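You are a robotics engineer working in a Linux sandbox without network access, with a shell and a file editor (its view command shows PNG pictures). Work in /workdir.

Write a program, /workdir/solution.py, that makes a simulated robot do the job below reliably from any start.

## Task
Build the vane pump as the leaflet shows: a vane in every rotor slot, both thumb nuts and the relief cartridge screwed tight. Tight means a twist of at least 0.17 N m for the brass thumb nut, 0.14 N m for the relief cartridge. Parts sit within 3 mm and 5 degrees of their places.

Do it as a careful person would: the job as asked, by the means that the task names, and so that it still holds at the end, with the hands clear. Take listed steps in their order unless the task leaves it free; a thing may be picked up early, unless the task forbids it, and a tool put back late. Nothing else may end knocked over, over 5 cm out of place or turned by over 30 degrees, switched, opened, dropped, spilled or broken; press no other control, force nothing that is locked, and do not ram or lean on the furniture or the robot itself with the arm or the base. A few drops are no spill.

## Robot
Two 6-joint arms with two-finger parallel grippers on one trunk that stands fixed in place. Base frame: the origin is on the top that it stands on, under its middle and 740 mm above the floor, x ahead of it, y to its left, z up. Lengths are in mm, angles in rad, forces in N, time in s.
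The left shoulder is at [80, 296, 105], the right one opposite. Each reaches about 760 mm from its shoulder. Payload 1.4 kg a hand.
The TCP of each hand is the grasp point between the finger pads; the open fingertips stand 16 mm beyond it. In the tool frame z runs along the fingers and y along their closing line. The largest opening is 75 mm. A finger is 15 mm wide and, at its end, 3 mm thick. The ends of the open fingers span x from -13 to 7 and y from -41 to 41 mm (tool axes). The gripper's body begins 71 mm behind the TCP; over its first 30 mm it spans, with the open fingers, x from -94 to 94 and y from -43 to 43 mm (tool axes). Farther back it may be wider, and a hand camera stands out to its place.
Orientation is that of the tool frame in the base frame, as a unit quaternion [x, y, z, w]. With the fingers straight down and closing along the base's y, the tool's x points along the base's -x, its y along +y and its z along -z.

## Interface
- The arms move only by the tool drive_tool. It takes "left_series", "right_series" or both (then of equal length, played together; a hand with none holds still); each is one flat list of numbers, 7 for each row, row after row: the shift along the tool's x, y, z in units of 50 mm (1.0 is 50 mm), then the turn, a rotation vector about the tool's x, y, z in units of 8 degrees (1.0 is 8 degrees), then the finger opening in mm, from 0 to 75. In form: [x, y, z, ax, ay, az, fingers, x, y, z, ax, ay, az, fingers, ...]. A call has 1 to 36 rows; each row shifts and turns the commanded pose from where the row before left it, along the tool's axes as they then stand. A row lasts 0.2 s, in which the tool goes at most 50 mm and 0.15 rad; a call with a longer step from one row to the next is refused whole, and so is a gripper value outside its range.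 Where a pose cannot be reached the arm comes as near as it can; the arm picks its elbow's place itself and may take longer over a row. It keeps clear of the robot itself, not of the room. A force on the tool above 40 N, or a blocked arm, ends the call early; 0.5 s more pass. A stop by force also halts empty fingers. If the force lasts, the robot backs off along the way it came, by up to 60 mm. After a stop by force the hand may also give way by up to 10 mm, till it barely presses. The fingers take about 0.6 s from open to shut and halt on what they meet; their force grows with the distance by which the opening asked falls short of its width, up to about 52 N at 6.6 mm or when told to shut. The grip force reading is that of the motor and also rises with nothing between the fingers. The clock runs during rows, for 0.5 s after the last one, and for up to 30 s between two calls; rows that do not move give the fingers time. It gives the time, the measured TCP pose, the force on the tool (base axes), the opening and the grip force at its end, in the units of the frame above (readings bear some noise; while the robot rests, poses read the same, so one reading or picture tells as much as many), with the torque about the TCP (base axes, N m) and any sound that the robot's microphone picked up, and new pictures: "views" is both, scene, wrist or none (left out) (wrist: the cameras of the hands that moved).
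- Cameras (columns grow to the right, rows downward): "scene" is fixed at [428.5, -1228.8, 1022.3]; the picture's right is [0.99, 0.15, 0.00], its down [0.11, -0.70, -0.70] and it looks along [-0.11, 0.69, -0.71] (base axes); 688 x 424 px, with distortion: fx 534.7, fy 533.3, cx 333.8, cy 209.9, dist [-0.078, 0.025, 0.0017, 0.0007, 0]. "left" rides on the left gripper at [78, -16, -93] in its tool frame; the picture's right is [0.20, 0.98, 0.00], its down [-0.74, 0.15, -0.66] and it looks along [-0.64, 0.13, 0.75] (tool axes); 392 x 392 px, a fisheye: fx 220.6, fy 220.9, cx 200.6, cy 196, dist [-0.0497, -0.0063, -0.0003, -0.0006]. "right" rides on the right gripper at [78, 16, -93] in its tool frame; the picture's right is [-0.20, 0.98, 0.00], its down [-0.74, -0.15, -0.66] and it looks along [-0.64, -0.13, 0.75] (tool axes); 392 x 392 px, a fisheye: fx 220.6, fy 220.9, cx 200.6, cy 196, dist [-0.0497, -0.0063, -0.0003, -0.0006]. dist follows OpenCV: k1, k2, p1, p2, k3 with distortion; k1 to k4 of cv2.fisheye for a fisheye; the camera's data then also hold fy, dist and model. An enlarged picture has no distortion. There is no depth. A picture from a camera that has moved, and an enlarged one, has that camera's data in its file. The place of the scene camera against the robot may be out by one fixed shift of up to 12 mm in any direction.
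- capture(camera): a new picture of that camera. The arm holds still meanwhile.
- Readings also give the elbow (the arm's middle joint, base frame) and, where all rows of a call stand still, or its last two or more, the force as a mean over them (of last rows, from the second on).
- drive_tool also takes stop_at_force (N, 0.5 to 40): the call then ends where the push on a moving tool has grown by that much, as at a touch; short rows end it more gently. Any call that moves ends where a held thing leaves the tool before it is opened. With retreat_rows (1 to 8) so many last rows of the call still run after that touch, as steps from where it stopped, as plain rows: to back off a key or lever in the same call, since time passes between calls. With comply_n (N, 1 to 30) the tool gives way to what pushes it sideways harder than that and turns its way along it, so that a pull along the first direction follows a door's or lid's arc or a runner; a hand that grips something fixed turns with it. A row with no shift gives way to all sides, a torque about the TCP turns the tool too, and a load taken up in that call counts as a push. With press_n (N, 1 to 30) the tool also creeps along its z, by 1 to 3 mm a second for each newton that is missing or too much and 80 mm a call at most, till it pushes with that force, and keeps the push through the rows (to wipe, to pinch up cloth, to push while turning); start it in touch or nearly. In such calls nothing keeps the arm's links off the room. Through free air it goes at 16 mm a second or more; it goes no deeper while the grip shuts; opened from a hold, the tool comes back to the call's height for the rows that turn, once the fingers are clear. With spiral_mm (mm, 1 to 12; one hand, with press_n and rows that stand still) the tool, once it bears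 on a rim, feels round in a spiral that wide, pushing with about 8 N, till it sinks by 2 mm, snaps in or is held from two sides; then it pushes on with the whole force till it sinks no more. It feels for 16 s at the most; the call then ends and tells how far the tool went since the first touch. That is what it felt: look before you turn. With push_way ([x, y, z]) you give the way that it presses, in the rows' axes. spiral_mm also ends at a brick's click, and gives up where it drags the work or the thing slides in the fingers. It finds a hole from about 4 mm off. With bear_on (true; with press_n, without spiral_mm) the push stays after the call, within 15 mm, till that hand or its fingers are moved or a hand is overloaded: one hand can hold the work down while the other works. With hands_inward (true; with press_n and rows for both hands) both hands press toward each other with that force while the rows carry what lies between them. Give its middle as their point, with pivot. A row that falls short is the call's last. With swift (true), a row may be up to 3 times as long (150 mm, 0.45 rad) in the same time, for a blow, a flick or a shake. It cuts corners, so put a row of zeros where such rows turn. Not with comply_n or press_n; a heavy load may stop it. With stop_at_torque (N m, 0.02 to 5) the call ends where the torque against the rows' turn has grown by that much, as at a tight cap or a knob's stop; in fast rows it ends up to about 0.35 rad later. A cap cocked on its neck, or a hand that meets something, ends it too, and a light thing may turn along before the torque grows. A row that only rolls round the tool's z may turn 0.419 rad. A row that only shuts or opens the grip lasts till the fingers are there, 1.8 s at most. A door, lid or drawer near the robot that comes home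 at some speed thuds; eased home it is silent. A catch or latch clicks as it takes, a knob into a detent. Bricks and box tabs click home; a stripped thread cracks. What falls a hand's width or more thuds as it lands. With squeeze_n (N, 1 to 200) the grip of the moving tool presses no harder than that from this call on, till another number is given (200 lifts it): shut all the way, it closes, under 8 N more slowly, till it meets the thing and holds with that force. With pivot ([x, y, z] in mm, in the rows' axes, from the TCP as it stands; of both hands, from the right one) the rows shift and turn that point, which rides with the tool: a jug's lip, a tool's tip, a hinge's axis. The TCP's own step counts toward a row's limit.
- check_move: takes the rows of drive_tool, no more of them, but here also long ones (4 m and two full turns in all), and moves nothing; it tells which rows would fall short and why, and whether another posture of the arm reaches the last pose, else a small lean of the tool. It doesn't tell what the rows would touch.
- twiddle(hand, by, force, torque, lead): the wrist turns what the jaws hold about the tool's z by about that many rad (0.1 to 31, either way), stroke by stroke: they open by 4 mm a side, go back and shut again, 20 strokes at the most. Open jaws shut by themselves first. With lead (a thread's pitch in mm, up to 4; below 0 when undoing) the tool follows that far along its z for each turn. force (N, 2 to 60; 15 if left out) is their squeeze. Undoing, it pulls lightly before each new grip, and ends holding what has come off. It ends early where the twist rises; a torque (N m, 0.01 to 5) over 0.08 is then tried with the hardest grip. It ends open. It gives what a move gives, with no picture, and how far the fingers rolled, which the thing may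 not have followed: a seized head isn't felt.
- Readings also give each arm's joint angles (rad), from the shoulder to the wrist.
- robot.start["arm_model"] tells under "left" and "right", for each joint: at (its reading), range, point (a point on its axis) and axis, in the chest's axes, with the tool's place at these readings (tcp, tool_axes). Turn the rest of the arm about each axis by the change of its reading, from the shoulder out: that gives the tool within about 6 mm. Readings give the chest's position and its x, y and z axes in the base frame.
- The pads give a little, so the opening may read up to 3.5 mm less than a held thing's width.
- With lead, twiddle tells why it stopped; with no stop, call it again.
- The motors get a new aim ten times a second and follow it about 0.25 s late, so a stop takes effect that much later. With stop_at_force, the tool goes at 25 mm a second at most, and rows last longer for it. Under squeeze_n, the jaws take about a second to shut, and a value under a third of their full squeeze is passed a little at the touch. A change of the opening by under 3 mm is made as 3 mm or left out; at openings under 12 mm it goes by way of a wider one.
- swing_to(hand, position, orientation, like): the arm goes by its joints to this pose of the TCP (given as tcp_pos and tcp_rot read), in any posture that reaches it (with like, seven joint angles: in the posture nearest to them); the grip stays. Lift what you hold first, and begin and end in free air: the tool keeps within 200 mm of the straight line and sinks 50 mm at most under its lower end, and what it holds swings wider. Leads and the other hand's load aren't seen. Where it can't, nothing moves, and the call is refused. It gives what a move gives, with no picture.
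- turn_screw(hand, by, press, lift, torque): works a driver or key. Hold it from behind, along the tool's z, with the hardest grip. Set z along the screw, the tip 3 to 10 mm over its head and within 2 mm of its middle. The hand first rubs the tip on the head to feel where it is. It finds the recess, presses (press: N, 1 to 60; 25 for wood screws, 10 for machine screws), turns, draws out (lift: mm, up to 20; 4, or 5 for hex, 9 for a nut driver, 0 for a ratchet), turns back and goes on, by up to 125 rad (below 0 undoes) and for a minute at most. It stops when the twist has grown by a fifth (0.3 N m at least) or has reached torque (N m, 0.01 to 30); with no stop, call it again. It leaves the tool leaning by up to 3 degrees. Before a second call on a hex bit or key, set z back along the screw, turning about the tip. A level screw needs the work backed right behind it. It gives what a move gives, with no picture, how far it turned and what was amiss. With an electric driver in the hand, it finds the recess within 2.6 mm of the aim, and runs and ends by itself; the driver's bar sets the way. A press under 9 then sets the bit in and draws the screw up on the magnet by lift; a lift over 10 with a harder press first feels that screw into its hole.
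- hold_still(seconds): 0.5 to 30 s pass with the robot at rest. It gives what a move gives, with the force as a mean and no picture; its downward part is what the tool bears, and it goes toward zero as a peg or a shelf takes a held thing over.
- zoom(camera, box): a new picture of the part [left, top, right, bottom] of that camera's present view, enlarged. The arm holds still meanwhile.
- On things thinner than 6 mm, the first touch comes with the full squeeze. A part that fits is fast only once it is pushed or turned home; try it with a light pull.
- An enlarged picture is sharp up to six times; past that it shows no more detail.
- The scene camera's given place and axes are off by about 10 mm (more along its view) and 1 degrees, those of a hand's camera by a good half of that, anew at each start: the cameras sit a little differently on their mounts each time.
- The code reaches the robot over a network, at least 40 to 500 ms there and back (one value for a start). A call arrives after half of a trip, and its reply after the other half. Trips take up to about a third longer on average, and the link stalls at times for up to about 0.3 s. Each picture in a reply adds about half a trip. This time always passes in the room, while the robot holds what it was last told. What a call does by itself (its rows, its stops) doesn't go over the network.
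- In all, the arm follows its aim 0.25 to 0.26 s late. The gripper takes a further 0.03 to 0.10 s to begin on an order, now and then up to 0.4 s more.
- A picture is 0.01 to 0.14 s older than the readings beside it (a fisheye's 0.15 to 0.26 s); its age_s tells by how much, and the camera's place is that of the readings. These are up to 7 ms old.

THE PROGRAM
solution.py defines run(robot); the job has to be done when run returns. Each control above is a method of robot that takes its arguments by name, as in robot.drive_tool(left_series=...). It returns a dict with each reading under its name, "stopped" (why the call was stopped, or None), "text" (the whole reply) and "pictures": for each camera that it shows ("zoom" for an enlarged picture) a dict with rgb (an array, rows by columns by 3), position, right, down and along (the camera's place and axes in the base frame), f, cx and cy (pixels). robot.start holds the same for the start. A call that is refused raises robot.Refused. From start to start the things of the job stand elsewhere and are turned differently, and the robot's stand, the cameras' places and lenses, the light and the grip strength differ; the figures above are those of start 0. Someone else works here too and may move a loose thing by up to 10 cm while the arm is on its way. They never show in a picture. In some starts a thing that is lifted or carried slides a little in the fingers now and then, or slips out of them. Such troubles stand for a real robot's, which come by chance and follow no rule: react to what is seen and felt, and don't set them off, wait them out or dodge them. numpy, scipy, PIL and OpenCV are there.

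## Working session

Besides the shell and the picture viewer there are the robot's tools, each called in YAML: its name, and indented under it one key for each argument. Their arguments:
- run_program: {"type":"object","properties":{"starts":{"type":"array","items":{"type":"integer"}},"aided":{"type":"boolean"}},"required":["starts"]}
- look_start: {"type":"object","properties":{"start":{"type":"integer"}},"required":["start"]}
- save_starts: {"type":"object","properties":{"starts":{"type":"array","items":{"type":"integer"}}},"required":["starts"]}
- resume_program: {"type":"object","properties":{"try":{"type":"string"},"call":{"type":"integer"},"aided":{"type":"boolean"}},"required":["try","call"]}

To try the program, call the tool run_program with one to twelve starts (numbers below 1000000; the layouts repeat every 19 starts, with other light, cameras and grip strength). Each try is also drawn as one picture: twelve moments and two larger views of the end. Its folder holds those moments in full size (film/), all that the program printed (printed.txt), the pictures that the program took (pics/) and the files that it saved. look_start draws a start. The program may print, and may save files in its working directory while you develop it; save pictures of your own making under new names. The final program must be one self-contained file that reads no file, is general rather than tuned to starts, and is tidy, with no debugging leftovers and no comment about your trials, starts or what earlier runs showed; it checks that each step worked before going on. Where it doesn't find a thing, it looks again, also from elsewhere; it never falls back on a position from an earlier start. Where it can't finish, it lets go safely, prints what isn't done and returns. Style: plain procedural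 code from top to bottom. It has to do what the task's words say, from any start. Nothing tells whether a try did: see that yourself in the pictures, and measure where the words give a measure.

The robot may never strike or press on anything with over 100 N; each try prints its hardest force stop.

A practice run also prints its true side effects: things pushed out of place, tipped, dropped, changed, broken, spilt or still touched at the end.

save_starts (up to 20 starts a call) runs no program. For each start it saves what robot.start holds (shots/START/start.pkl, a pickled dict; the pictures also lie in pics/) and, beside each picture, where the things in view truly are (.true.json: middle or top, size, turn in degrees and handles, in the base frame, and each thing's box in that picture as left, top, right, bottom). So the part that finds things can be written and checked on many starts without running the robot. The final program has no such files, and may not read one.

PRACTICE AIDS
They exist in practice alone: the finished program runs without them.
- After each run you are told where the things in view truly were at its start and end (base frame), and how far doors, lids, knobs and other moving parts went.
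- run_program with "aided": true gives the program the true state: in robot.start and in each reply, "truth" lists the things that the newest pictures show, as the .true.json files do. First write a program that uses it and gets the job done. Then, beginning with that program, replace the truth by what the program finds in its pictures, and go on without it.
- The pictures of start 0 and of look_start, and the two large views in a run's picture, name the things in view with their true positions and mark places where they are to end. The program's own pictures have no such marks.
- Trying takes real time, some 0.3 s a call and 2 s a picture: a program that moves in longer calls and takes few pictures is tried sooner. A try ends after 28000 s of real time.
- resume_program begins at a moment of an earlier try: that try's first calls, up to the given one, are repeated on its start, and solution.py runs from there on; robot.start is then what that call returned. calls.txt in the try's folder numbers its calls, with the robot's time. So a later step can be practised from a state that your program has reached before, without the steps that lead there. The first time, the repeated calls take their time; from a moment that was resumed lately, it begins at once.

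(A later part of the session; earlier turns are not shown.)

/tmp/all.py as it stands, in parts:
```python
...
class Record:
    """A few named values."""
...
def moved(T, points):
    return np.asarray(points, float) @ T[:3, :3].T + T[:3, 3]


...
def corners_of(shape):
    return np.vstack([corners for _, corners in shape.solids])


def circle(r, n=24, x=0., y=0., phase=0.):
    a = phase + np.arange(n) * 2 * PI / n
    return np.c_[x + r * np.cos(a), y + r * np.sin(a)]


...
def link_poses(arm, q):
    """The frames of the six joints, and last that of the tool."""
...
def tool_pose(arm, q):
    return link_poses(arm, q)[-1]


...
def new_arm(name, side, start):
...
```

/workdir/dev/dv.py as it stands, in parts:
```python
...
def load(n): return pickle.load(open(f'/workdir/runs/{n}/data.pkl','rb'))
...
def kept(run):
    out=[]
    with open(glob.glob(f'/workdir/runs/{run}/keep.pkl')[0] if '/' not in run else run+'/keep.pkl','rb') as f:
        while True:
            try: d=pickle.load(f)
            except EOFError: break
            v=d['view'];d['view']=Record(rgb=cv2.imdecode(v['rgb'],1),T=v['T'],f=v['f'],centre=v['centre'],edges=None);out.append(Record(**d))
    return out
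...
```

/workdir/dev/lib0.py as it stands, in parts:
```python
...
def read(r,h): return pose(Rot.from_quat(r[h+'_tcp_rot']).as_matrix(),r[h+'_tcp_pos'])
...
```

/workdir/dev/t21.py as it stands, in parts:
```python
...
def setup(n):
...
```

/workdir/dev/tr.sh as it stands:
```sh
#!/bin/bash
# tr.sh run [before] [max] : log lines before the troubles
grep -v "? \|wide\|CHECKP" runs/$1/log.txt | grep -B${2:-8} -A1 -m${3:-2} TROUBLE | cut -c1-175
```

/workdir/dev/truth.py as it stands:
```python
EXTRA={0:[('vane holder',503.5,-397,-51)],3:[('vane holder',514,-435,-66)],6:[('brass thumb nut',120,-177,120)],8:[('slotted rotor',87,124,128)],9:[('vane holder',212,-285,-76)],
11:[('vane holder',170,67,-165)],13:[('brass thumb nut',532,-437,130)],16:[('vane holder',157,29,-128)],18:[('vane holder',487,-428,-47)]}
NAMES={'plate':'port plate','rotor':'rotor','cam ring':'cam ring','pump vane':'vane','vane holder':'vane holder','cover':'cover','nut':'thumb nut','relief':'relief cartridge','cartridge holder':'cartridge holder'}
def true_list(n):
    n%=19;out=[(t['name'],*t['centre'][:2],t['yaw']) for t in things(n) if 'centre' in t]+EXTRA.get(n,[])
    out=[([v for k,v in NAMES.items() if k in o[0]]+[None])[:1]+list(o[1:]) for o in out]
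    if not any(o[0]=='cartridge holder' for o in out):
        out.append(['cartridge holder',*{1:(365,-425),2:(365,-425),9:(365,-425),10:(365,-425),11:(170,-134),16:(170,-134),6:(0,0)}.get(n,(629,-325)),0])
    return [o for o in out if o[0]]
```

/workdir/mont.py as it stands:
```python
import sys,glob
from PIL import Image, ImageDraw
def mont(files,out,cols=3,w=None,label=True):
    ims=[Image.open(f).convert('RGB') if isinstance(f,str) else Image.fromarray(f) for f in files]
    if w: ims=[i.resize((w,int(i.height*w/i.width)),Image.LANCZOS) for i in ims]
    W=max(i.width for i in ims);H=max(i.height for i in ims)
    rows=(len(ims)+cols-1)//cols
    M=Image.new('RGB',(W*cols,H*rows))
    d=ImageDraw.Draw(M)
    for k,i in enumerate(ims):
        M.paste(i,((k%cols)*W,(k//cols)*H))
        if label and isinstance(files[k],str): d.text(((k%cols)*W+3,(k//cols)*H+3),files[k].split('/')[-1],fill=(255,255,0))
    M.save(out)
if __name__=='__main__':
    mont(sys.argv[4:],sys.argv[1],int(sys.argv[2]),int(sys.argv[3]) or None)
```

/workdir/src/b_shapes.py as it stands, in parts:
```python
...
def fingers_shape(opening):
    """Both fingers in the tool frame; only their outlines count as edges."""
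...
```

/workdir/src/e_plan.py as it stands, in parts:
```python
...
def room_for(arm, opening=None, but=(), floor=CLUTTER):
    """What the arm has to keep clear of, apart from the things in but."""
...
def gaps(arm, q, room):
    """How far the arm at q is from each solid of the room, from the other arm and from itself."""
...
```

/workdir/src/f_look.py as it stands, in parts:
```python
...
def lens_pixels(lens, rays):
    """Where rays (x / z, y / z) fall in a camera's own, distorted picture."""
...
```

View /workdir/v/a.png

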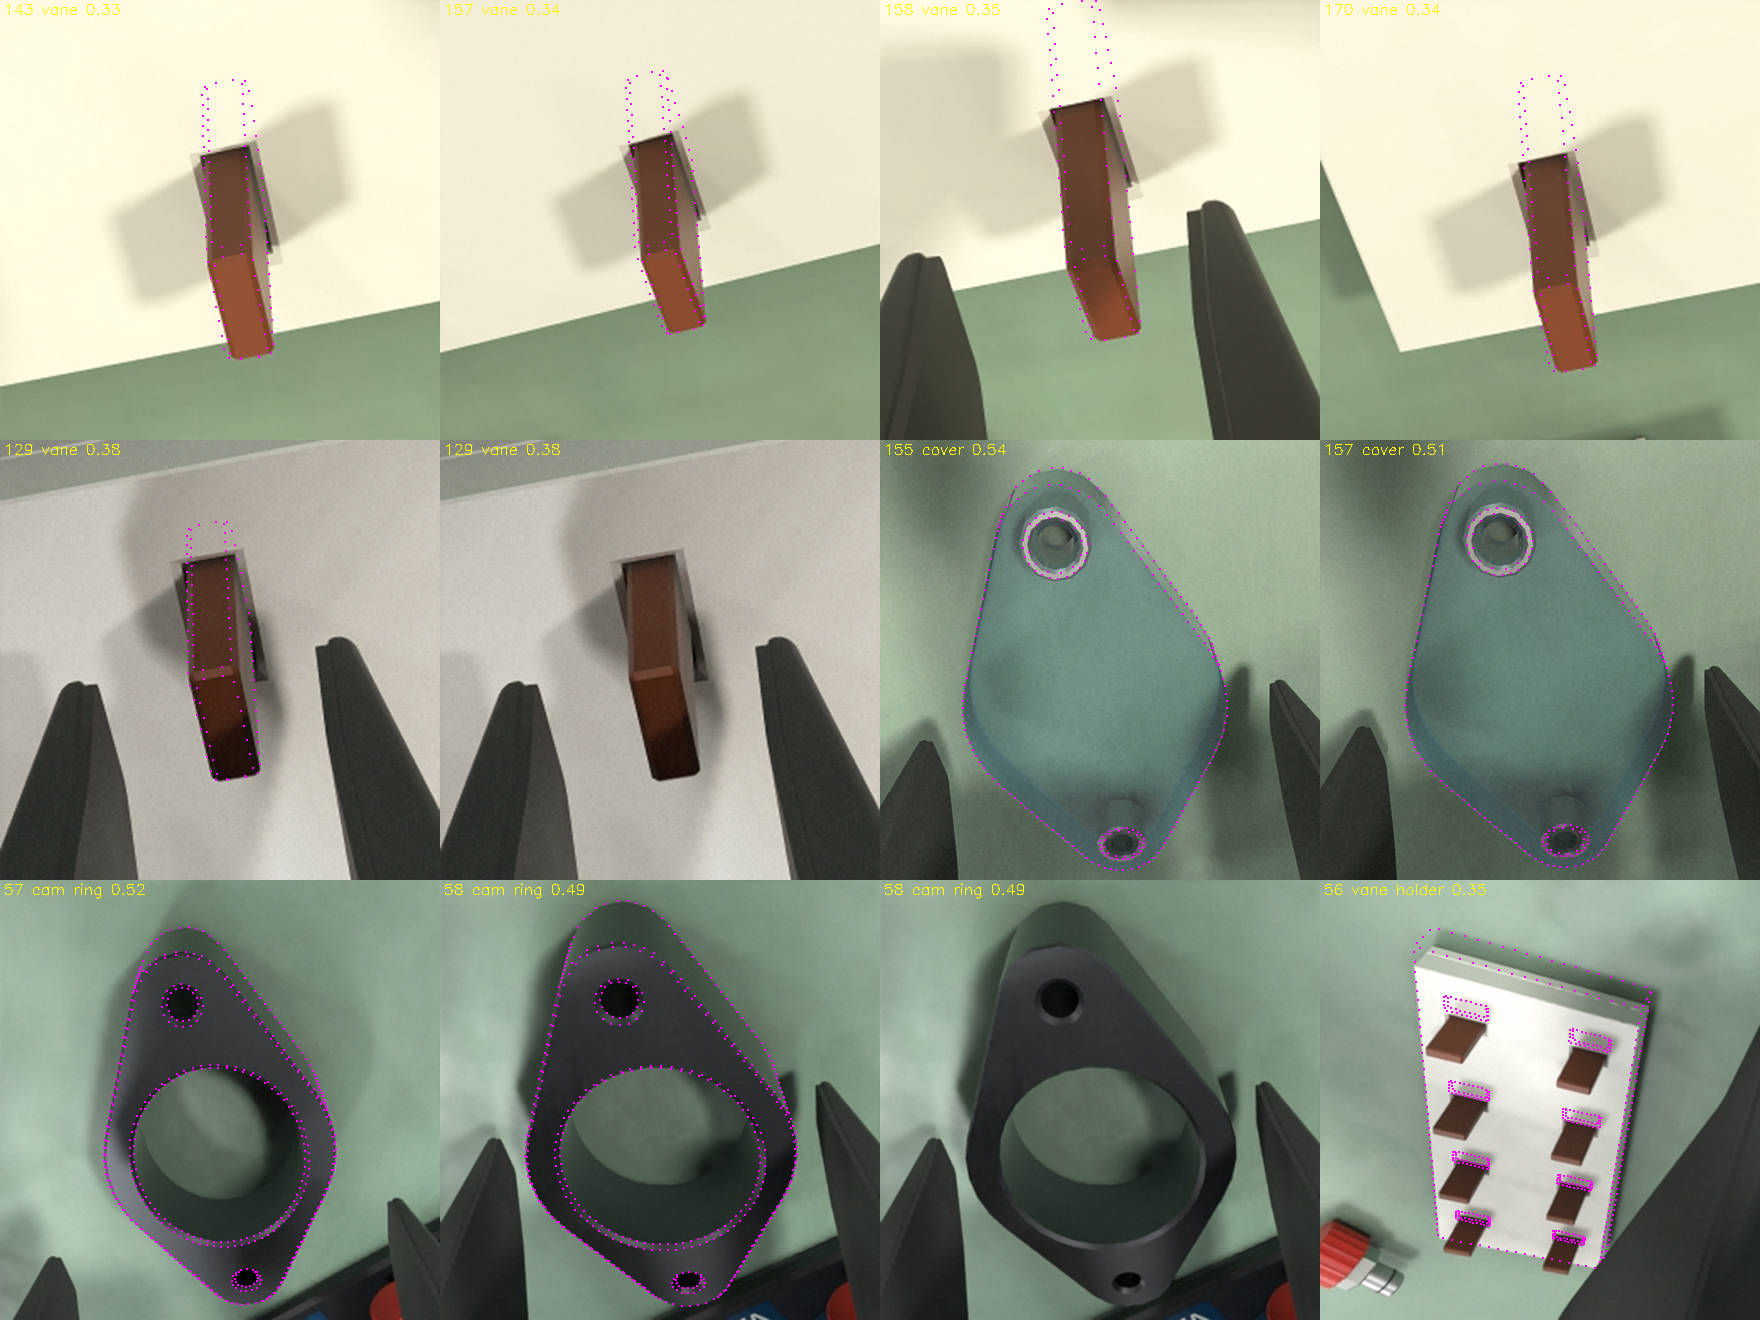

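```bash
cd /workdir; cat > dev/rec.py <<'E'
# rec.py run t0 t1 : commanded and reached joints
exec(open('/workdir/dev/dv.py').read())
np.set_printoptions(precision=3,suppress=True,linewidth=200)
for r in load(sys.argv[1])['rec']:
    if float(sys.argv[2])<=r['clock']<=float(sys.argv[3]):
        arm=Record(base=np.array([60,300*(1 if r['h']=='left' else -1),105.]))
        print('%.1f'%r['clock'],r['h'][0],len(r['aims']),r['r1'],'lag',((r['aims'][-1]-r['r1'])*1000).round().astype(int),'tcp',tool_pose(arm,r['r1'])[:3,3].round(1),r['F'],r['o'] or '')
E
python dev/rec.py 024_start43 208 223; echo; python dev/rec.py 024_start45 440 452; echo; python dev/rec.py 024_start45 555 586; echo; python dev/rec.py 024_start46 310 335; grep -v "? \|wide\|CHECKP" runs/024_start38/log.txt | grep " vane r\|holder\|plan" | sed -n 1,32p | cut -c1-130
```

```text
210.3 r 5 [ 0.383  0.035  2.024  1.166 -0.019 -0.109] lag [-5  8  1 -8 11 -6] tcp [ 254.5 -219.9   71.1] [-1.1, 1.0, 1.8] 
212.3 r 4 [ 0.391  0.06   2.103  1.076 -0.016 -0.093] lag [ 8 12  8 -7  7  8] tcp [ 249.6 -220.4   46.6] [1.1, -0.6, 1.4] 
213.6 r 4 [ 0.395  0.089  2.147  1.015 -0.024 -0.104] lag [  4  12  18 -28  -9 -10] tcp [ 247.8 -221.1   29.8] [1.3, -2.4, 6.4] 
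215.1 r 2 [ 0.393  0.091  2.145  1.011 -0.019 -0.096] lag [ -1  26   1 -21  12  13] tcp [ 248.9 -220.5   29.6] [-3.8, -3.1, 5.5] 
216.1 r 2 [ 0.393  0.091  2.146  1.01  -0.017 -0.096] lag [ -2  18  23 -31  10   1] tcp [ 248.7 -220.3   29.2] [0.5, -2.4, 7.6] 
217.0 r 2 [ 0.391  0.09   2.146  1.009 -0.017 -0.096] lag [  0  33  -1 -22   0   1] tcp [ 249.2 -220.6   29.4] [-4.5, -3.0, 5.5] 
218.0 r 2 [ 0.389  0.094  2.144  1.012 -0.014 -0.094] lag [ -1  32   2 -27  -3   0] tcp [ 249.  -220.6   29.2] [-4.9, -2.9, 7.9] 
219.0 r 2 [ 0.387  0.091  2.148  1.006 -0.014 -0.094] lag [  0   0  22 -35 -17 -19] tcp [ 249.3 -220.9   28.6] [0.9, 0.1, 7.0] 
219.9 r 2 [ 0.387  0.091  2.147  1.007 -0.01  -0.094] lag [ -3  25   0 -28  -4 -19] tcp [ 249.2 -220.2   28.9] [-4.6, -3.7, 6.2] 
220.9 r 2 [ 0.386  0.087  2.153  0.999 -0.012 -0.096] lag [ -2   2  17 -32 -16 -20] tcp [ 249.4 -220.6   28.1] [0.8, 1.0, 4.1] 
221.9 r 2 [ 0.387  0.089  2.151  1.002 -0.014 -0.094] lag [ -3  22   2 -17 -14  -1] tcp [ 249.5 -220.9   28.3] [-4.5, -1.7, 3.6] 

442.3 r 19 [-0.293  0.527  1.328  1.253 -0.059  0.625] lag [ -4  15  -4 -18  -8  16] tcp [ 410.8 -442.8   82.5] [-6.8, 2.7, -1.3] 
444.0 r 4 [-0.293  0.534  1.409  1.164 -0.047  0.635] lag [ -7  16  14 -13   9   9] tcp [ 411.2 -441.4   59. ] [-2.0, 0.8, 1.6] 
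445.4 r 4 [-0.297  0.542  1.47   1.09  -0.05   0.628] lag [ -3  23  12 -11 -12 -10] tcp [ 410.8 -442.9   40.8] [0.1, -0.1, 1.7] 
446.6 r 2 [-0.295  0.553  1.469  1.093 -0.049  0.635] lag [-1 19 -1  8 -2 11] tcp [ 409.9 -442.2   36.9] [-3.9, 0.7, 0.8] 

560.6 r 30 [ 1.417  0.842  0.849  1.41  -0.038 -0.902] lag [  8  18 -11   9  -6 -11] tcp [101.1 148.9  68.6] [-0.7, -8.4, -1.8] 
562.2 r 3 [ 1.412  0.833  0.969  1.303 -0.026 -0.906] lag [ -6 -17   1  -2  13  -6] tcp [101.3 148.5  42.7] [1.4, 8.7, 1.5] 
563.2 r 4 [ 1.412  0.832  0.99   1.28  -0.026 -0.899] lag [  9  20  53 -56  13 -14] tcp [101.3 148.7  37.9] [0.7, 4.6, 0.1] 
564.6 r 2 [ 1.403  0.837  0.945  1.307 -0.035 -0.874] lag [ 11  45  43 -47 -10 -12] tcp [108.3 150.7  46.4] [-1.5, -7.1, -1.9] 
570.2 r 6 [ 1.411  0.856  0.766  1.465 -0.042 -0.865] lag [  2  21 -12   7  -4   8] tcp [105.6 150.3  82.7] [-1.6, -10.4, -2.8] 
574.1 r 3 [ 1.413  0.846  0.87   1.401 -0.021 -0.905] lag [  5 -26   1  -6   7  -6] tcp [ 99.9 146.9  62.6] [2.2, 11.4, 1.3] 
575.8 r 3 [ 1.416  0.839  0.956  1.31  -0.033 -0.895] lag [  4 -27  18 -14  -6   8] tcp [101.1 148.9  43.4] [1.5, 8.4, 1.3] 
576.8 r 4 [ 1.41   0.838  0.996  1.276 -0.024 -0.904] lag [ -5  11  50 -56   9  -9] tcp [101.5 147.8  33.8] [0.8, 5.6, 0.0] 
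578.2 r 2 [ 1.41   0.839  0.996  1.277 -0.022 -0.908] lag [  2  40  -1 -23 -18  22] tcp [101.4 148.   33.9] [0.7, 5.7, -0.2] 
579.2 r 2 [ 1.41   0.839  0.996  1.277 -0.022 -0.908] lag [  1  43  -2 -24 -19  25] tcp [101.5 148.   33.9] [0.8, 5.3, 0.2] 
580.2 r 2 [ 1.409  0.838  0.996  1.277 -0.022 -0.909] lag [  2  47  -2 -26 -20  28] tcp [101.8 147.9  33.9] [0.6, 4.7, 0.5] 
581.0 r 2 [ 1.409  0.838  0.996  1.277 -0.022 -0.909] lag [  1  50  -2 -28  -1  32] tcp [101.8 147.9  33.9] [0.5, 5.0, 0.3] 
582.0 r 2 [ 1.409  0.838  0.995  1.277 -0.022 -0.909] lag [  1  53  -2 -29  -1  33] tcp [101.8 147.9  34. ] [0.5, 5.6, 0.4] 
583.0 r 2 [ 1.409  0.839  0.995  1.277 -0.022 -0.909] lag [  1  56  -2 -31  -1  35] tcp [101.9 147.9  34. ] [0.8, 5.5, 0.6] 
584.0 r 2 [ 1.409  0.839  0.995  1.278 -0.022 -0.909] lag [  1  60  -2 -33  -1  37] tcp [101.9 147.9  34.1] [-0.6, 4.2, -0.1] 
585.0 r 2 [ 1.408  0.836  0.998  1.275 -0.022 -0.908] lag [  1  65  -5 -32  -1  39] tcp [102.  148.   34.3] [1.1, 5.3, 0.7] 

318.8 r 29 [ 1.482  0.707  1.056  1.257 -0.01  -1.15 ] lag [  9  28 -15  -1  -6 -22] tcp [ 62.2 156.4  76.8] [-0.1, -9.0, -2.9] 
320.2 r 4 [ 1.481  0.71   1.053  1.259 -0.01  -1.153] lag [ -16   23  110 -120   20  -23] tcp [ 62.3 156.8  76.4] [-0.8, -7.6, -2.6] 
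321.1 r 4 [ 1.481  0.71   1.052  1.259 -0.01  -1.153] lag [ -15   33  173 -194   20  -23] tcp [ 62.3 156.9  76.5] [-0.2, -8.3, -2.6] 
327.3 r 6 [ 1.477  0.721  0.885  1.41  -0.009 -1.159] lag [ -6  25 -21  13  11  -9] tcp [ 64.1 155.6 113.6] [-2.1, -8.0, -3.4] 
331.7 r 4 [ 1.472  0.712  1.085  1.23  -0.002 -1.17 ] lag [ -8 -17  -8  -1  12  -6] tcp [ 65.1 157.1  67.8] [1.4, 8.6, 1.8] 
333.1 r 3 [ 1.471  0.71   1.092  1.218 -0.002 -1.169] lag [ -7 -15  77 -84 -16  20] tcp [ 65.7 157.9  66.5] [-0.3, 7.0, 1.4] 
333.9 r 4 [ 1.47   0.71   1.093  1.216 -0.002 -1.169] lag [  -6   24  138 -154  -16   20] tcp [ 65.9 158.4  66.5] [0.1, 6.6, 0.9] 
 231.8 plan port plate tilt 0.0 [ 0.64 -0.22  2.45  0.9   0.   -0.29] [ 0.26  0.12  1.96  1.07  0.01 -1.24]
 290.3 plan rotor tilt 0.0 [1.17 0.72 1.24 1.18 0.01 0.  ] [ 0.41  0.22  1.77  1.15 -0.   -0.01]
 329.4 plan cam ring tilt 0.0 [ 0.71  0.42  1.73  0.99  0.01 -1.36] [ 0.27  0.13  1.88  1.12 -0.   -1.06]
 387.0 #88 vane holder r f364 score 0.58 len 1950 [-5.03  5.13 -1.6   0.26  0.04  1.61]
 387.0 plan vane tilt 0.0 [-0.02  0.76  1.14  1.24 -0.    0.71] [ 0.34  0.26  1.7   1.18 -0.   -0.34]
 395.3 #90 vane r f1462 score 0.57 len 859 [ 0.06 -0.77  1.01 -0.22 -0.38  0.13]
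 398.6 #91 vane r f1462 score 0.55 len 1139 [ 0.16 -0.66 -0.6  -0.06 -0.08  0.13]
 405.4 #92 held vane r f1462 score 0.52 len 1027 [-0.12  0.11 -0.32  0.66  0.42  0.35]
 409.4 #93 held vane r f1462 score 0.43 len 1028 [ 0.05 -0.05  0.02 -0.11 -0.02 -0.  ]
 417.3 #95 held vane r f1462 score 0.46 len 1028 [ 0.02 -0.02 -0.02 -0.06 -0.01  0.02]
 419.6 #97 held vane r f1462 score 0.46 len 1029 [ 0.02 -0.01 -0.   -0.01 -0.01  0.01]
 421.8 #99 held vane r f1462 score 0.45 len 1029 [ 0.02 -0.01  0.04 -0.01  0.02 -0.01]
 430.1 #102 seated vane r f1462 score 0.66 len 489 [ 1.47 -0.25  1.07  0.27 -0.59  0.73]
 430.1 plan vane tilt 0.0 [-0.09  0.63  1.36  1.15 -0.    0.77] [0.5  0.1  1.88 1.16 0.   1.08]
 438.6 #103 vane r f1462 score 0.57 len 857 [-0.15 -1.02  1.42 -0.26 -0.25  0.17]
 441.8 #104 vane r f1462 score 0.57 len 1141 [ 0.51  0.24 -0.56  0.06 -0.2   0.09]
 448.6 #105 held vane r f1462 score 0.53 len 959 [-0.41 -0.21  0.44 -0.25  0.74  0.39]
 452.9 #106 held vane r f1462 score 0.47 len 960 [ 0.02  0.02 -0.03  0.04 -0.06  0.02]
 457.7 #108 held vane r f1462 score 0.49 len 960 [-0.01  0.01 -0.02  0.03 -0.01  0.02]
 465.9 #111 seated vane r f1462 score 0.68 len 466 [ 0.63 -0.09  0.88  0.27 -0.61 -0.17]
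 465.9 plan vane tilt 0.0 [-0.15  0.75  1.15  1.24 -0.    0.83] [0.59 0.16 1.82 1.17 0.   0.98]
 474.1 #112 vane r f1462 score 0.53 len 861 [-0.13 -0.29  0.95 -0.08 -0.25  0.24]
 477.4 #113 vane r f1462 score 0.55 len 1145 [ 0.19 -0.66 -0.55 -0.19 -0.21 -0.06]
 484.4 #114 held vane r f1462 score 0.55 len 731 [-0.65 -0.04  0.32  0.11  0.51  0.17]
 489.1 #115 held vane r f1462 score 0.47 len 746 [ 0.06 -0.05  0.06 -0.08 -0.04  0.01]
 492.6 #117 held vane r f1462 score 0.49 len 746 [ 0.03 -0.01  0.05 -0.02 -0.    0.02]
 494.9 #119 held vane r f1462 score 0.46 len 758 [ 0.02 -0.01  0.04 -0.02  0.02  0.03]
 503.1 #122 seated vane r f1462 score 0.61 len 501 [ 1.    0.93  1.62  1.19 -1.28 -0.42]
 503.1 plan vane tilt 10.000000000000028 [-0.14  0.73  1.16  1.13  0.12  0.81] [ 0.4  -0.01  1.98  1.01  0.07  0.37]
 510.7 #123 vane r f1462 score 0.33 len 1112 [ 9.56 -2.32 13.29 -0.47 -1.32 -3.47]
 513.8 #124 vane r f1462 score 0.59 len 1054 [ -9.33   0.84 -11.93   0.14   0.68   3.49]
 527.6 #125 held vane r f1462 score 0.52 len 737 [-1.2  -0.35  0.73 -0.71  1.12  0.28]
```

View /workdir/runs/024_start43/film.png

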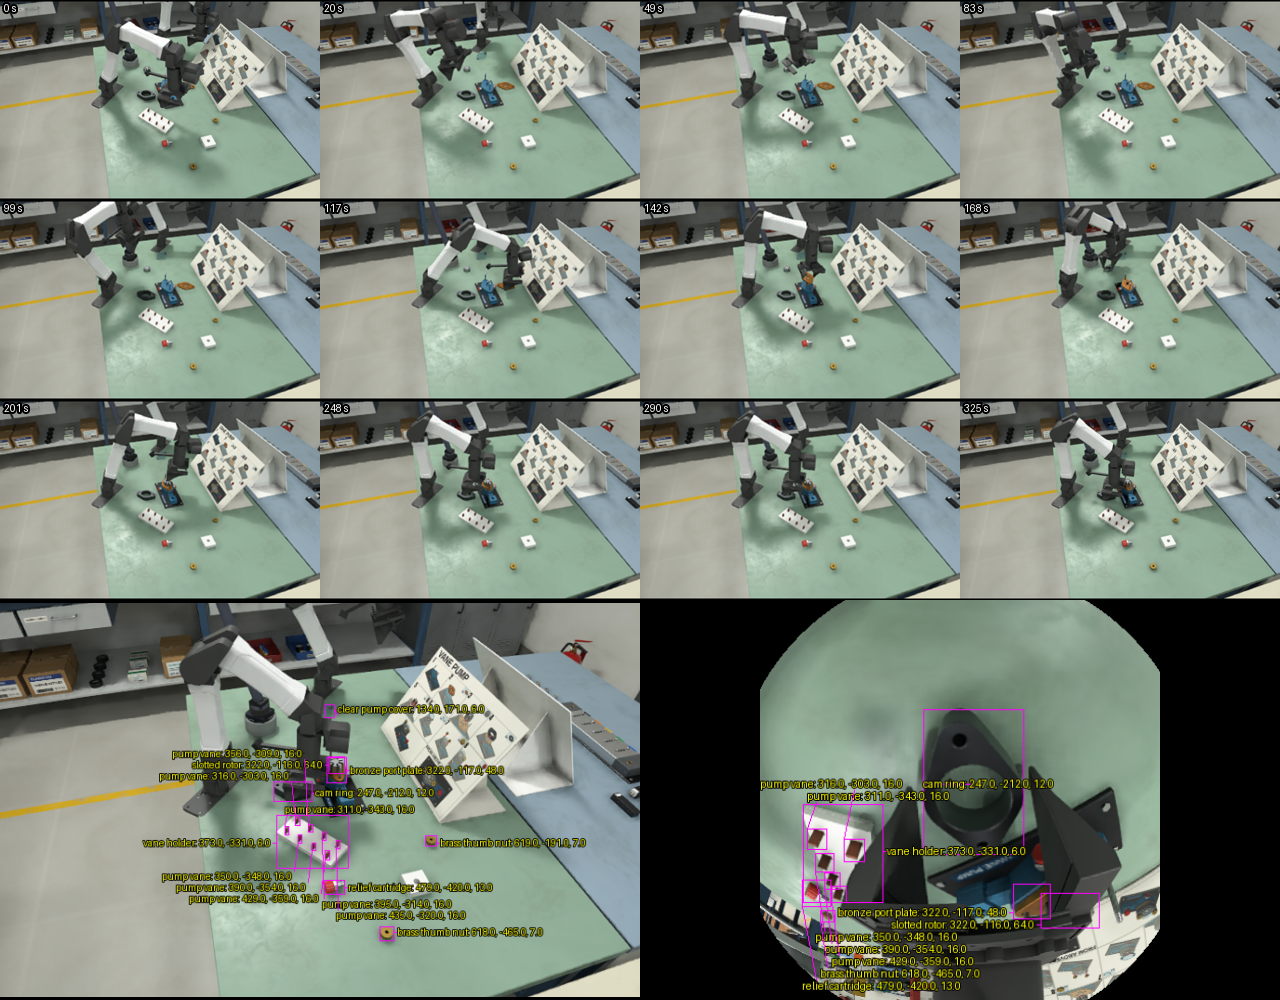

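```bash
cd /workdir; cat > dev/t28.py <<'E'
exec(open('/workdir/dev/dv.py').read())
from PIL import Image
st=pickle.load(open('/workdir/shots/5/start.pkl','rb'))
world.things=[];world.belief=np.zeros(21);arm=new_arm('right',-1,st)
K=kept('024_start43');mount=[k for k in K if k.h=='right'][-1].mount
im=np.array(Image.open('/workdir/shots/5/pics/000_right.png').convert('RGB'))
im=(255*(im/255.)**.55).astype(np.uint8)
up=3;im=cv2.resize(im,None,fx=up,fy=up,interpolation=cv2.INTER_CUBIC)
P=corners_of(fingers_shape(75));d=moved(inv(mount),P);uv=lens_pixels(arm.lens,d[:,:2]/d[:,2:])
for u in uv: cv2.circle(im,tuple(((u+.5)*up).astype(int)),2,(255,0,255),-1)
Image.fromarray(im[300:]).save('/workdir/v/a.png');print(mount)
E
python dev/t28.py; ls runs/024_start43 runs/024_start43/film
```

```text
[[ -0.2   -0.74  -0.64  81.6 ]
 [  0.98  -0.15  -0.13  13.86]
 [  0.    -0.66   0.75 -95.41]
 [  0.     0.     0.     1.  ]]
runs/024_start43:
calls.txt
ck_s0.pkl
ck_s1.pkl
ck_s2.pkl
ck_s3.pkl
ck_s4.pkl
data.pkl
film
film.png
keep.pkl
log.txt
pics
printed.txt
solution.py

runs/024_start43/film:
00_0s.png
01_20s.png
02_49s.png
03_83s.png
04_99s.png
05_117s.png
06_142s.png
07_168s.png
08_201s.png
09_248s.png
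10_290s.png
11_325s.png
```

View /workdir/v/a.png

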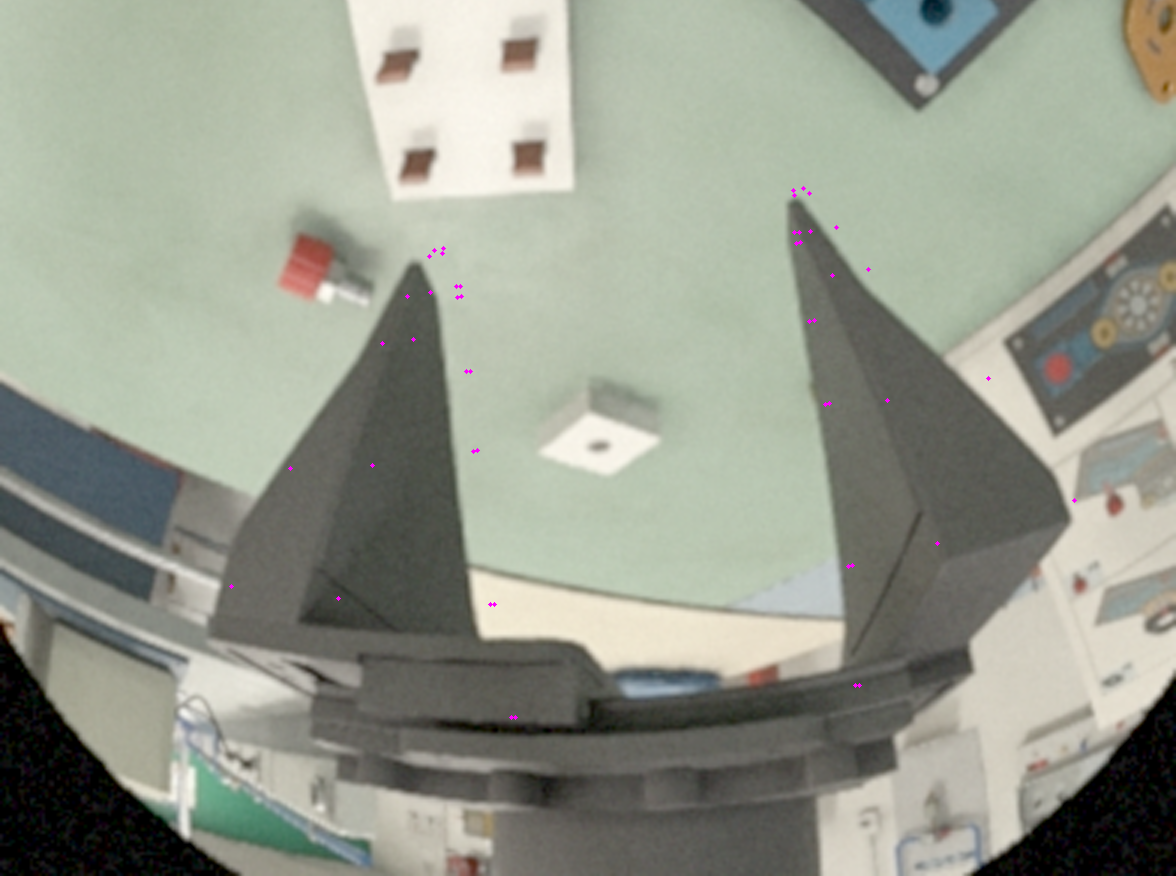

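```bash
cd /workdir; cat > dev/t29.py <<'E'
exec(open('/workdir/dev/t21.py').read().split("if __name__")[0])
setup(8);arm=world.arms[1];L=world.arms[0];world.things=[]
for q in ([1.481,0.71,1.052,1.259,-0.01,-1.153],[1.47,0.71,1.093,1.216,-0.002,-1.169],[1.409,0.838,0.996,1.277,-0.022,-0.909],[1.412,0.832,0.99,1.28,-0.026,-0.899]):
    F=link_poses(arm,np.array(q));print('elbow',F[2][:3,3],'pitch',F[3][:3,3],'yaw',F[4][:3,3],'tcp',F[6][:3,3],'cam',(F[6]@arm.mount)[:3,3],'-x',-F[6][:3,0],gaps(arm,np.array(q),room_for(arm,75,(),0)))
E
python dev/t29.py; grep "plan\|relay" runs/024_start41/log.txt | grep -v vane;  grep "plan\|relay" runs/024_start51/log.txt | grep -v vane | head -12; dev/tr.sh 024_start40 14 2; dev/tr.sh 024_start41 5 2; dev/tr.sh 024_start39 5 2;
```

```text
elbow [  77.23 -108.69  305.21] pitch [ 99.82 142.23 317.55] yaw [100.62 151.1  244.09] tcp [ 62.43 156.88  76.46] cam [-18.04 135.86 166.46] -x [0.95 0.32 0.06] [ 55.93 -13.74  38.19  73.04   4.63 210.06]
elbow [  79.33 -108.89  305.21] pitch [104.71 142.06 307.22] yaw [105.62 151.06 233.77] tcp [ 65.99 158.36  66.54] cam [-14.13 139.15 157.25] -x [0.95 0.29 0.05] [ 45.82 -10.52  28.53  73.04   5.67 211.92]
elbow [ 94.83 -86.59 281.6 ] pitch [135.46 162.29 275.79] yaw [135.82 164.52 201.83] tcp [101.65 147.89  34.06] cam [ 23.52 122.05 124.87] -x [0.88 0.48 0.04] [ 17.24   9.62   1.86  68.32   9.65 197.38]
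elbow [ 94.02 -87.54 282.78] pitch [133.91 161.51 279.99] yaw [134.37 164.41 206.05] tcp [101.37 148.68  37.96] cam [ 23.06 121.11 128.11] -x [0.87 0.49 0.04] [ 20.95   9.09   1.8   68.56   9.51 196.49]
 123.8 plan port plate tilt 0.0 [ 0.52 -0.24  2.47  0.91  0.01  0.67] [ 0.3   0.19  1.87  1.08  0.   -0.7 ]
 179.6 plan rotor tilt 0.0 [ 1.04  0.14  2.07  0.92  0.01 -0.15] [ 0.4   0.23  1.77  1.15  0.   -0.01]
 217.1 plan cam ring tilt 0.0 [1.14 0.4  1.73 0.99 0.01 1.11] [ 0.26  0.14  1.88  1.12  0.   -1.05]
 695.1 plan cover tilt 10.000000000000028 [ 1.37  0.74  1.25  1.25  0.16 -0.94] [ 0.14  0.11  1.88  1.2   0.17 -1.32]
 762.4 plan thumb nut tilt 0.0 [-0.02  0.69  1.33  1.12 -0.    0.11] [0.57 0.18 1.71 1.26 0.   0.2 ]
1106.4 relay thumb nut right tilt 40.0 25 [ 0.06  1.02  0.82  0.62 -0.18 -0.22] [210.   -40.19   0.  ]
1145.4 plan thumb nut tilt 0.0 [ 1.05  0.36  1.81  0.97 -0.    0.  ] [ 0.27  0.28  1.57  1.29  0.01 -0.02]
1471.2 relay relief cartridge right tilt 19.99999999999997 26 [-0.08  1.06  0.64  1.14  0.18  0.53] [ 289.81 -492.84   12.09]
1516.0 plan relief cartridge tilt 35.0 [-1.07  0.65  1.65  1.29  0.45 -0.81] [-0.   -0.34  2.64 -0.08  0.31  0.23]
 260.5 plan port plate tilt 0.0 [ 0.45 -0.34  2.54  0.95  0.   -0.53] [ 0.5   0.2   1.86  1.08 -0.   -1.29]
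 321.2 plan rotor tilt 35.00000000000003 [1.25 0.83 1.07 0.75 0.42 0.65] [ 0.85 -0.01  2.06  0.88 -0.58 -1.18]
 345.6 plan rotor tilt 35.00000000000003 [1.18 0.98 0.85 0.71 0.06 0.06] [ 0.85 -0.01  2.06  0.88 -0.58 -1.18]
 440.5 plan cam ring tilt 0.0 [ 0.71  0.87  0.99  1.29  0.01 -0.9 ] [0.76 0.2  1.8  1.14 0.   1.2 ]
 930.9 plan cover tilt 0.0 [ 1.09  0.23  1.97  0.92  0.01 -0.49] [ 0.49  0.17  1.75  1.22  0.01 -1.28]
 999.1 stroke True 2.289458673839576 [-0.02, -0.23, 0.06] [3.3, -0.3, 1.8]
1012.2 #199 thumb nut r f1462 score 0.49 len 3265 [ 0.16  0.15 -0.62  0.02 -0.03  0.18]
1028.0 stroke True 1.6650471522499544 [0.07, -0.15, 0.06] [3.7, -1.0, 2.5]
1041.3 #200 thumb nut r f1462 score 0.48 len 3243 [-0.11  0.04 -0.72 -0.01  0.03 -0.13]
1056.8 stroke True 0.9484720143781118 [0.07, -0.19, 0.06] [3.9, -0.8, 3.2]
1070.1 #201 thumb nut r f1462 score 0.49 len 3254 [ 0.32 -0.01 -0.94  0.04 -0.09  2.27]
1078.4 stroke stopped the right arm was stopped: stopped in row 5 (right hand): the torque grew by the amount asked; the commanded pose is now the measured one [0.04, 0.03, 0.
1086.0 #202 thumb nut r f1462 score 0.53 len 3289 [-0.26 -1.35  0.29  0.11 -0.11 -6.37]
1110.0 tighten 0.04666666666666667 [0.13 0.19 0.16 0.18 0.17 0.25 0.23 0.23 0.24 0.26 0.3  0.3  0.28 0.31 0.35 0.37]
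1116.0 #203 pump r f323 score 0.48 len 4466 [ 0.12  0.74 -0.62 -0.25  0.12  0.16]
1116.0 #204 seated thumb nut r f1462 score 0.48 len 2858 [-0.33 -0.55  0.48  0.01 -0.16  2.88]
1116.0 STEP 15 fit_nut [40.0]
1116.0 plan thumb nut tilt 0.0 [-0.32  0.27  1.95  0.93 -0.01 -0.08] [0.43 0.09 1.8  1.25 0.   0.12]
1124.0 #205 thumb nut r f1462 score 0.00 len 2673 [-8.93 -0.44  0.74  0.41 -0.44  0.91]
1124.0 TROUBLE the thumb nut is not where it was
1124.0     sight_or_lose:229 < pick:83 < fetch:96 < start_nut:119 < fit_nut:140 < attempt:49
1226.5 #233 thumb nut r f894 score 0.37 len 1216 [-3.47 -2.86  1.02  0.28  0.14 -0.33]
1243.0 #234 thumb nut l f1462 score 0.38 len 1265 [ 0.33 -0.32  0.68 -0.48 -0.2   0.19]
1253.3 TROUBLE no arm can fetch the thumb nut
1253.3     relay:82 < fetch:97 < start_nut:119 < fit_nut:140 < attempt:49
 533.2 STEP 11 fit_vane [7]
 533.2 plan vane tilt 19.99999999999997 [-0.39  1.04  0.64  1.23  0.24  0.77] [ 0.41 -0.04  2.02  0.84 -0.13 -0.4 ]
 542.1 #128 vane r f1462 score 0.28 len 929 [-5.76  1.3   6.91  0.82  2.19 -0.22]
 545.5 #129 vane r f1462 score 0.37 len 1480 [ 0.71 -1.11  1.4  -0.16 -1.49 -0.01]
 551.2 picked vane miss 0.6 [-1.07 -0.03 -0.49 -0.01  0.   -0.  ] width 2.7 56.1
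 552.7 TROUBLE a place is beyond the reach of the right arm
 552.7     line:199 < pick:105 < fetch:96 < fit_part:142 < fit_vane:188 < attempt:49
1766.0 #259 relief cartridge r f1085 score 0.55 len 2772 [-0.21 -0.13 -0.11 -0.05  0.    2.95]
1773.4 stroke stopped the right arm was stopped: stopped in row 7 (right hand): the torque grew by the amount asked; the commanded pose is now the measured one [-0.01, 0.14, 0
1779.9 #260 relief cartridge r f1081 score 0.54 len 2798 [ 0.15  0.24 -0.2   0.1  -0.03 -0.97]
1798.8 tighten 0.06666666666666667 [0.13 0.11 0.15 0.18 0.17 0.17 0.22 0.27 0.23 0.25 0.24 0.39]
1804.7 #261 pump r f157 score 0.46 len 2384 [ 1.24 -1.51 -0.92 -3.66  0.68  0.1 ]
1804.7 TROUBLE the pump body does not show
1804.7     sight_seat:172 < height_on_seat:114 < screw_tight:111 < fit_cartridge:148 < attempt:49
```

```bash
cd /workdir; dev/tr.sh 024_start47 14 2; echo; dev/tr.sh 024_start48 12 4 | tail -48; echo; dev/tr.sh 024_start49 5 2; echo; dev/tr.sh 024_start50 7 2; grep -A14 TROUBLE runs/024_start50/log.txt | cut -c1-150
```

```text
 477.7 lined miss 0.6 [-0.13  0.18 26.93  0.01  0.01 -0.01] moved 25.0
 477.7 #144 held vane r f1462 score 0.21 len 768 [ 0.02 -0.03  0.01 -0.06 -0.04  0.03]
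 477.7 #145 rotor r f1131 score 0.47 len 4842 [ 0.56 -0.46 -0.14 -0.22 -0.05  0.17]
 481.7 lined miss 0.4 [-0.17 -0.05 27.06  0.01  0.01  0.  ] moved 3.0
 481.7 #146 held vane r f1462 score 0.22 len 768 [-0.01 -0.01 -0.04 -0.02  0.03  0.04]
 481.7 #147 rotor r f1131 score 0.47 len 4791 [-0.55  0.3  -0.5   0.19  0.04 -0.34]
 488.0 lined miss 0.5 [-0.33 -0.08 27.35  0.01  0.01 -0.  ] moved 2.2
 488.0 #148 held vane r f1462 score 0.23 len 768 [ 0.01  0.    0.   -0.03 -0.04  0.01]
 488.0 #149 rotor r f1133 score 0.48 len 4811 [ 0.    0.46 -0.17 -0.06 -0.01  0.28]
 491.6 lined miss 0.5 [ 0.02  0.19 27.55  0.01  0.01  0.  ] moved 1.9
 493.0 dipped [ 0.28 -0.5  20.39 -0.01  0.    0.01] entry 24.0 [-1.5, -2.2, 0.4]
 494.4 lowered [ 0.5  -1.14 12.69 -0.04 -0.    0.01] [-1.5, -2.1, -0.1]
 498.0 #150 rotor r f1249 score 0.47 len 4899 [-0.28 -1.18  1.01  0.01  0.    0.28]
 498.0 #151 seated vane r f1462 score 0.27 len 389 [ 1.1   0.47  0.99 -0.25  0.29  0.17]
 498.0 TROUBLE the vane is not on its seat
 498.0     height_on_seat:121 < leave_on_seat:131 < fit_part:150 < fit_vane:188 < attempt:49
--
 584.9 #171 rotor r f1240 score 0.46 len 3010 [ 0.06  0.27  0.01 -0.02  0.01  0.32]
 584.9 lined miss 1.0 [ 0.05 -0.27 26.49  0.01  0.   -0.02] moved 0.0
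 587.0 dipped [ 0.7  -0.29 21.05  0.   -0.01 -0.02] entry 24.0 [-0.4, 0.0, 1.7]
 588.4 lowered [ 1.4  -0.39 14.54 -0.01 -0.03 -0.02] [-0.6, -1.2, 1.3]
 591.8 #172 rotor r f1344 score 0.45 len 3884 [ 0.61 -0.2   0.2   0.04  0.02 -0.42]
 591.8 #173 seated vane r f1462 score 0.32 len 543 [ 2.44 -0.46  3.5  -0.11  0.29 -0.65]
 591.8 red 1.83 139.0 76.0 50.0
 591.8 STEP 9 fit_vane [5]
 591.8 plan vane tilt 19.99999999999997 [ 0.4   0.07  2.25  1.17  0.05 -0.13] [ 1.14  0.37  1.64  1.26 -0.32  1.21]
 600.4 #174 vane r f1462 score 0.48 len 543 [ 0.74  0.36  0.85 -0.09 -0.17  0.25]
 603.2 #175 vane r f1462 score 0.35 len 716 [ 0.14 -0.2   0.45 -0.23 -0.11  0.25]
 605.5 picked vane miss 0.9 [ 0.75 -0.18 -0.31 -0.01  0.    0.01] width 2.9 59.3
 608.3 #176 held vane r f1462 score 0.44 len 472 [ 0.07 -0.11 -0.54 -0.23  0.16  0.21]
 614.5 #177 held vane r f1462 score 0.18 len 501 [ 0.05  0.02  0.03  0.07 -0.1  -0.01]
 614.5 TROUBLE the vane does not sit in the fingers as it should
 614.5     sight_held:263 < offer:180 < insert:198 < fit_part:149 < fit_vane:188 < attempt:49

  78.2 #9 pump r f537 score 0.47 len 5741 [ 1.45  0.15 -0.06 -0.01 -0.06  0.12]
  84.8 #10 leaflet r f206 score 0.47 len 1587 [15.38 10.52  2.92 -1.17 -0.09 -1.63]
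 148.9 #35 pump l f462 score 0.52 len 4478 [-31.95   7.89 -13.06  -3.5    3.56   0.9 ]
 156.8 #36 pump l f471 score 0.50 len 4685 [ 0.86  0.38 -0.38 -0.49  0.17  0.07]
 167.3 #37 pump l f474 score 0.54 len 5003 [ 1.31 -1.95  0.08 -0.29 -0.17 -0.  ]
 172.2 #38 pump l f473 score 0.50 len 5388 [ 1.25 -0.94  0.09 -0.25 -0.02 -0.12]
 177.9 #39 pump l f394 score 0.43 len 5029 [-2.41 -0.24 -0.19  0.12  0.29  0.03]
 189.9 #40 pump l f456 score 0.47 len 5349 [-0.12 -2.54 -0.51 -0.48 -0.18  0.13]
 206.5 STEP 2 stack ['port plate', 44.0]
 220.5 #45 port plate r f518 score 0.47 len 2204 [ 2.47  4.22  1.97  0.01 -0.6   0.03]
 220.5 plan port plate tilt 0.0 [ 1.65 -0.25  2.47  0.91  0.01  0.66] [0.64 0.12 1.96 1.08 0.   0.9 ]
 230.5 #46 port plate r f513 score 0.02 len 2854 [-11.52   3.72  -1.28   0.04   0.6   -6.71]
 230.5 TROUBLE the port plate is not where it was
 230.5     sight_or_lose:229 < pick:83 < fetch:96 < fit_part:142 < stack:159 < attempt:49
--
 630.4 #150 held vane r f1462 score 0.43 len 767 [0.25 0.05 0.14 0.53 0.12 0.86]
 636.5 #151 held vane r f1462 score 0.42 len 786 [ 0.08 -0.08  0.09 -0.15 -0.08  0.07]
 636.5 #152 rotor r f1156 score 0.57 len 3023 [-0.95  1.12 -0.32 -0.16  0.16 -0.21]
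 642.0 lined miss 0.9 [-0.32 -0.42 26.34  0.01  0.01  0.  ] moved 16.5
 642.0 #153 held vane r f1462 score 0.38 len 805 [ 0.   -0.    0.07  0.01  0.04  0.02]
 642.0 #154 rotor r f1116 score 0.56 len 2937 [ 0.17 -0.18 -0.02 -0.07  0.02  0.14]
 644.1 lined miss 1.0 [-0.27 -0.52 26.42  0.01  0.01 -0.  ] moved 0.5
 645.5 dipped [ 0.37 -0.87 17.37 -0.02 -0.02 -0.  ] entry 24.0 [-2.8, -2.5, 0.2]
 647.0 lowered [ 0.79 -1.26 11.16 -0.04 -0.03 -0.  ] [-2.8, -1.7, -0.7]
 650.8 #155 rotor r f1225 score 0.55 len 3377 [-0.28 -0.18  0.58  0.03  0.07 -0.63]
 650.8 #156 seated vane r f1462 score 0.41 len 621 [ 3.72 -0.09 16.64  0.62  0.85  0.19]
 650.8 red 1.72 146.0 85.0 63.0
 650.8 TROUBLE the vane has stuck 17 mm over its seat
 650.8     leave_on_seat:134 < fit_part:150 < fit_vane:188 < attempt:49
 657.9 plan vane tilt 0.0 [0.57 0.02 1.9  1.21 0.01 0.95] [0.58 0.06 1.93 1.16 0.01 0.93]
 661.7 #157 vane r f1462 score 0.27 len 729 [ 2.93 -0.26  1.35  0.59 -0.49 -0.35]
 664.8 #158 vane r f1462 score 0.35 len 1068 [ 2.   -1.06 -3.2  -1.2  -0.57 -0.02]
 669.4 picked vane miss 0.6 [-0.34 -0.27  0.22  0.01 -0.01 -0.  ] width 0.0 46.1
 669.4 TROUBLE the fingers did not close on the vane
 669.4     pick:99 < fetch:96 < fit_part:142 < fit_vane:188 < attempt:49
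 684.7 #159 vane r f953 score 0.28 len 441 [-33.02  19.81   0.64   1.28   0.19   1.51]
 684.7 #160 thumb nut r f1347 score 0.39 len 1547 [  3.76 -11.38  -1.83  -0.21   0.43  -1.68]
 684.7 plan vane tilt 0.0 [ 0.62  0.14  1.78  1.21 -0.01  0.92] [0.58 0.06 1.93 1.16 0.01 0.93]
 695.8 #161 vane r f1462 score 0.16 len 818 [11.39  2.79 -2.71 -0.76  0.33  1.14]
 695.8 TROUBLE the vane is not where it was
 695.8     sight_or_lose:229 < pick:83 < fetch:96 < fit_part:142 < fit_vane:188 < attempt:49

  79.8 #10 leaflet l f206 score 0.52 len 1197 [-11.9  -13.02   2.56  -0.61  -0.34   5.75]
  99.4 STEP 2 stack ['port plate', 44.0]
 108.4 #29 port plate l f617 score 0.56 len 2164 [ 0.11 -6.33  1.54 -0.09 -0.01  0.35]
 108.4 plan port plate tilt 0.0 [-0.15  0.8   1.13  1.21 -0.   -1.9 ] [-0.27  0.31  1.72  1.11 -0.    1.44]
 117.2 #30 port plate l f604 score 0.05 len 3240 [-3.67 -8.24  0.4  -0.01 -0.09 -0.7 ]
 117.2 TROUBLE the port plate is not where it was
 117.2     sight_or_lose:229 < pick:83 < fetch:96 < fit_part:142 < stack:159 < attempt:49
 133.7 #33 port plate l f662 score 0.54 len 2118 [ 0.3  -1.17  1.24  0.2   0.08  0.43]
 133.7 #34 cover l f625 score 0.57 len 1285 [-5.97  3.77 -0.9   1.14 -0.03  0.09]
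 133.7 plan port plate tilt 19.99999999999997 [-0.    1.09  0.57  1.21  0.22  0.67] [-0.46  0.23  1.8   0.99  0.33  1.21]
 139.4 #35 port plate l f615 score 0.58 len 3068 [-2.72  2.86 -7.42  0.7   0.63  0.33]
 142.8 #36 port plate l f615 score 0.60 len 3160 [ 2.44 -2.34  6.65 -0.47 -0.92 -0.13]
 151.6 TROUBLE the fingers did not get round the port plate
 151.6     pick:93 < fetch:96 < fit_part:142 < stack:159 < attempt:49

  81.9 #10 leaflet r f206 score 0.54 len 1236 [16.88  1.41 -0.49 -0.72  0.24 -1.04]
 107.2 STEP 2 stack ['port plate', 44.0]
 114.7 #38 port plate r f500 score 0.59 len 1642 [ 4.54 -2.57  2.19 -0.13 -0.28  0.38]
 114.7 plan port plate tilt 0.0 [ 0.36  0.76  1.19  1.18  0.   -1.76] [ 0.46  0.25  1.8   1.1   0.   -1.26]
 122.6 #39 port plate r f615 score 0.54 len 3035 [-2.18  0.17 -0.43  0.11  0.12 -0.31]
 126.1 #40 port plate r f582 score 0.50 len 3398 [ 0.84 -0.32  0.15 -0.34 -0.22  0.28]
 132.3 picked port plate miss 0.9 [-0.21 -0.6   0.46  0.   -0.    0.01] width 59.1 52.6
 137.3 TROUBLE the right arm was stopped: stopped in row 4 (right hand): the held thing left the tool; the commanded pose is now the measured one
 137.3     send:139 < send:34 < follow:169 < line:200 < pick:105 < fetch:96 < fit_part:142 < stack:159 < attempt:49
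 137.3 TROUBLE the right arm was stopped: stopped in row 4 (right hand): the held thing left the tool; the commanded pose is now the measured one
 137.3     send:139 < send:34 < follow:169 < line:200 < pick:105 < fetch:96 < fit_part:142 < stack:159 < attempt:49
 148.5 #41 wide r f206 score 0.00 len 0 [0. 0. 0. 0. 0. 0.]
 148.5 #42 ? port plate r f768 score 0.62 len 1683 [  3.13  -1.11   0.64   0.13  -0.09 100.04]
 152.3 #43 port plate r f515 score 0.62 len 1772 [ 0.82 -0.38  0.98 -0.12 -0.16  0.16]
 152.3 plan port plate tilt 0.0 [ 0.35  0.81  1.11  1.22  0.   -1.75] [ 0.46  0.25  1.8   1.1   0.   -1.26]
 160.1 #44 port plate r f614 score 0.52 len 3036 [-1.53  1.21 -0.62  0.28  0.09  0.01]
 163.4 #45 port plate r f586 score 0.52 len 3393 [ 0.7  -0.43 -0.4  -0.27 -0.18  0.05]
 167.9 picked port plate miss 1.0 [ 0.44  0.33 -0.73  0.    0.    0.  ] width 59.1 53.4
 170.7 #46 held port plate r f562 score 0.57 len 3234 [-0.26 -0.    0.95  0.06  0.06  0.09]
 174.8 #47 held port plate r f562 score 0.56 len 3223 [ 0.    0.04 -0.09  0.   -0.02  0.01]
 174.8 #48 pump r f394 score 0.55 len 2784 [-0.27 -0.02 -0.12  0.03  0.22 -0.06]
 182.4 lined miss 0.7 [ 0.46 -0.34 55.4  -0.01  0.    0.  ] moved 19.9
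 182.4 #49 held port plate r f562 score 0.53 len 3222 [-0.02  0.   -0.01 -0.01  0.01 -0.  ]
 182.4 #50 pump r f391 score 0.55 len 2801 [ 0.76  1.33  0.98  0.21  0.05 -0.11]
```

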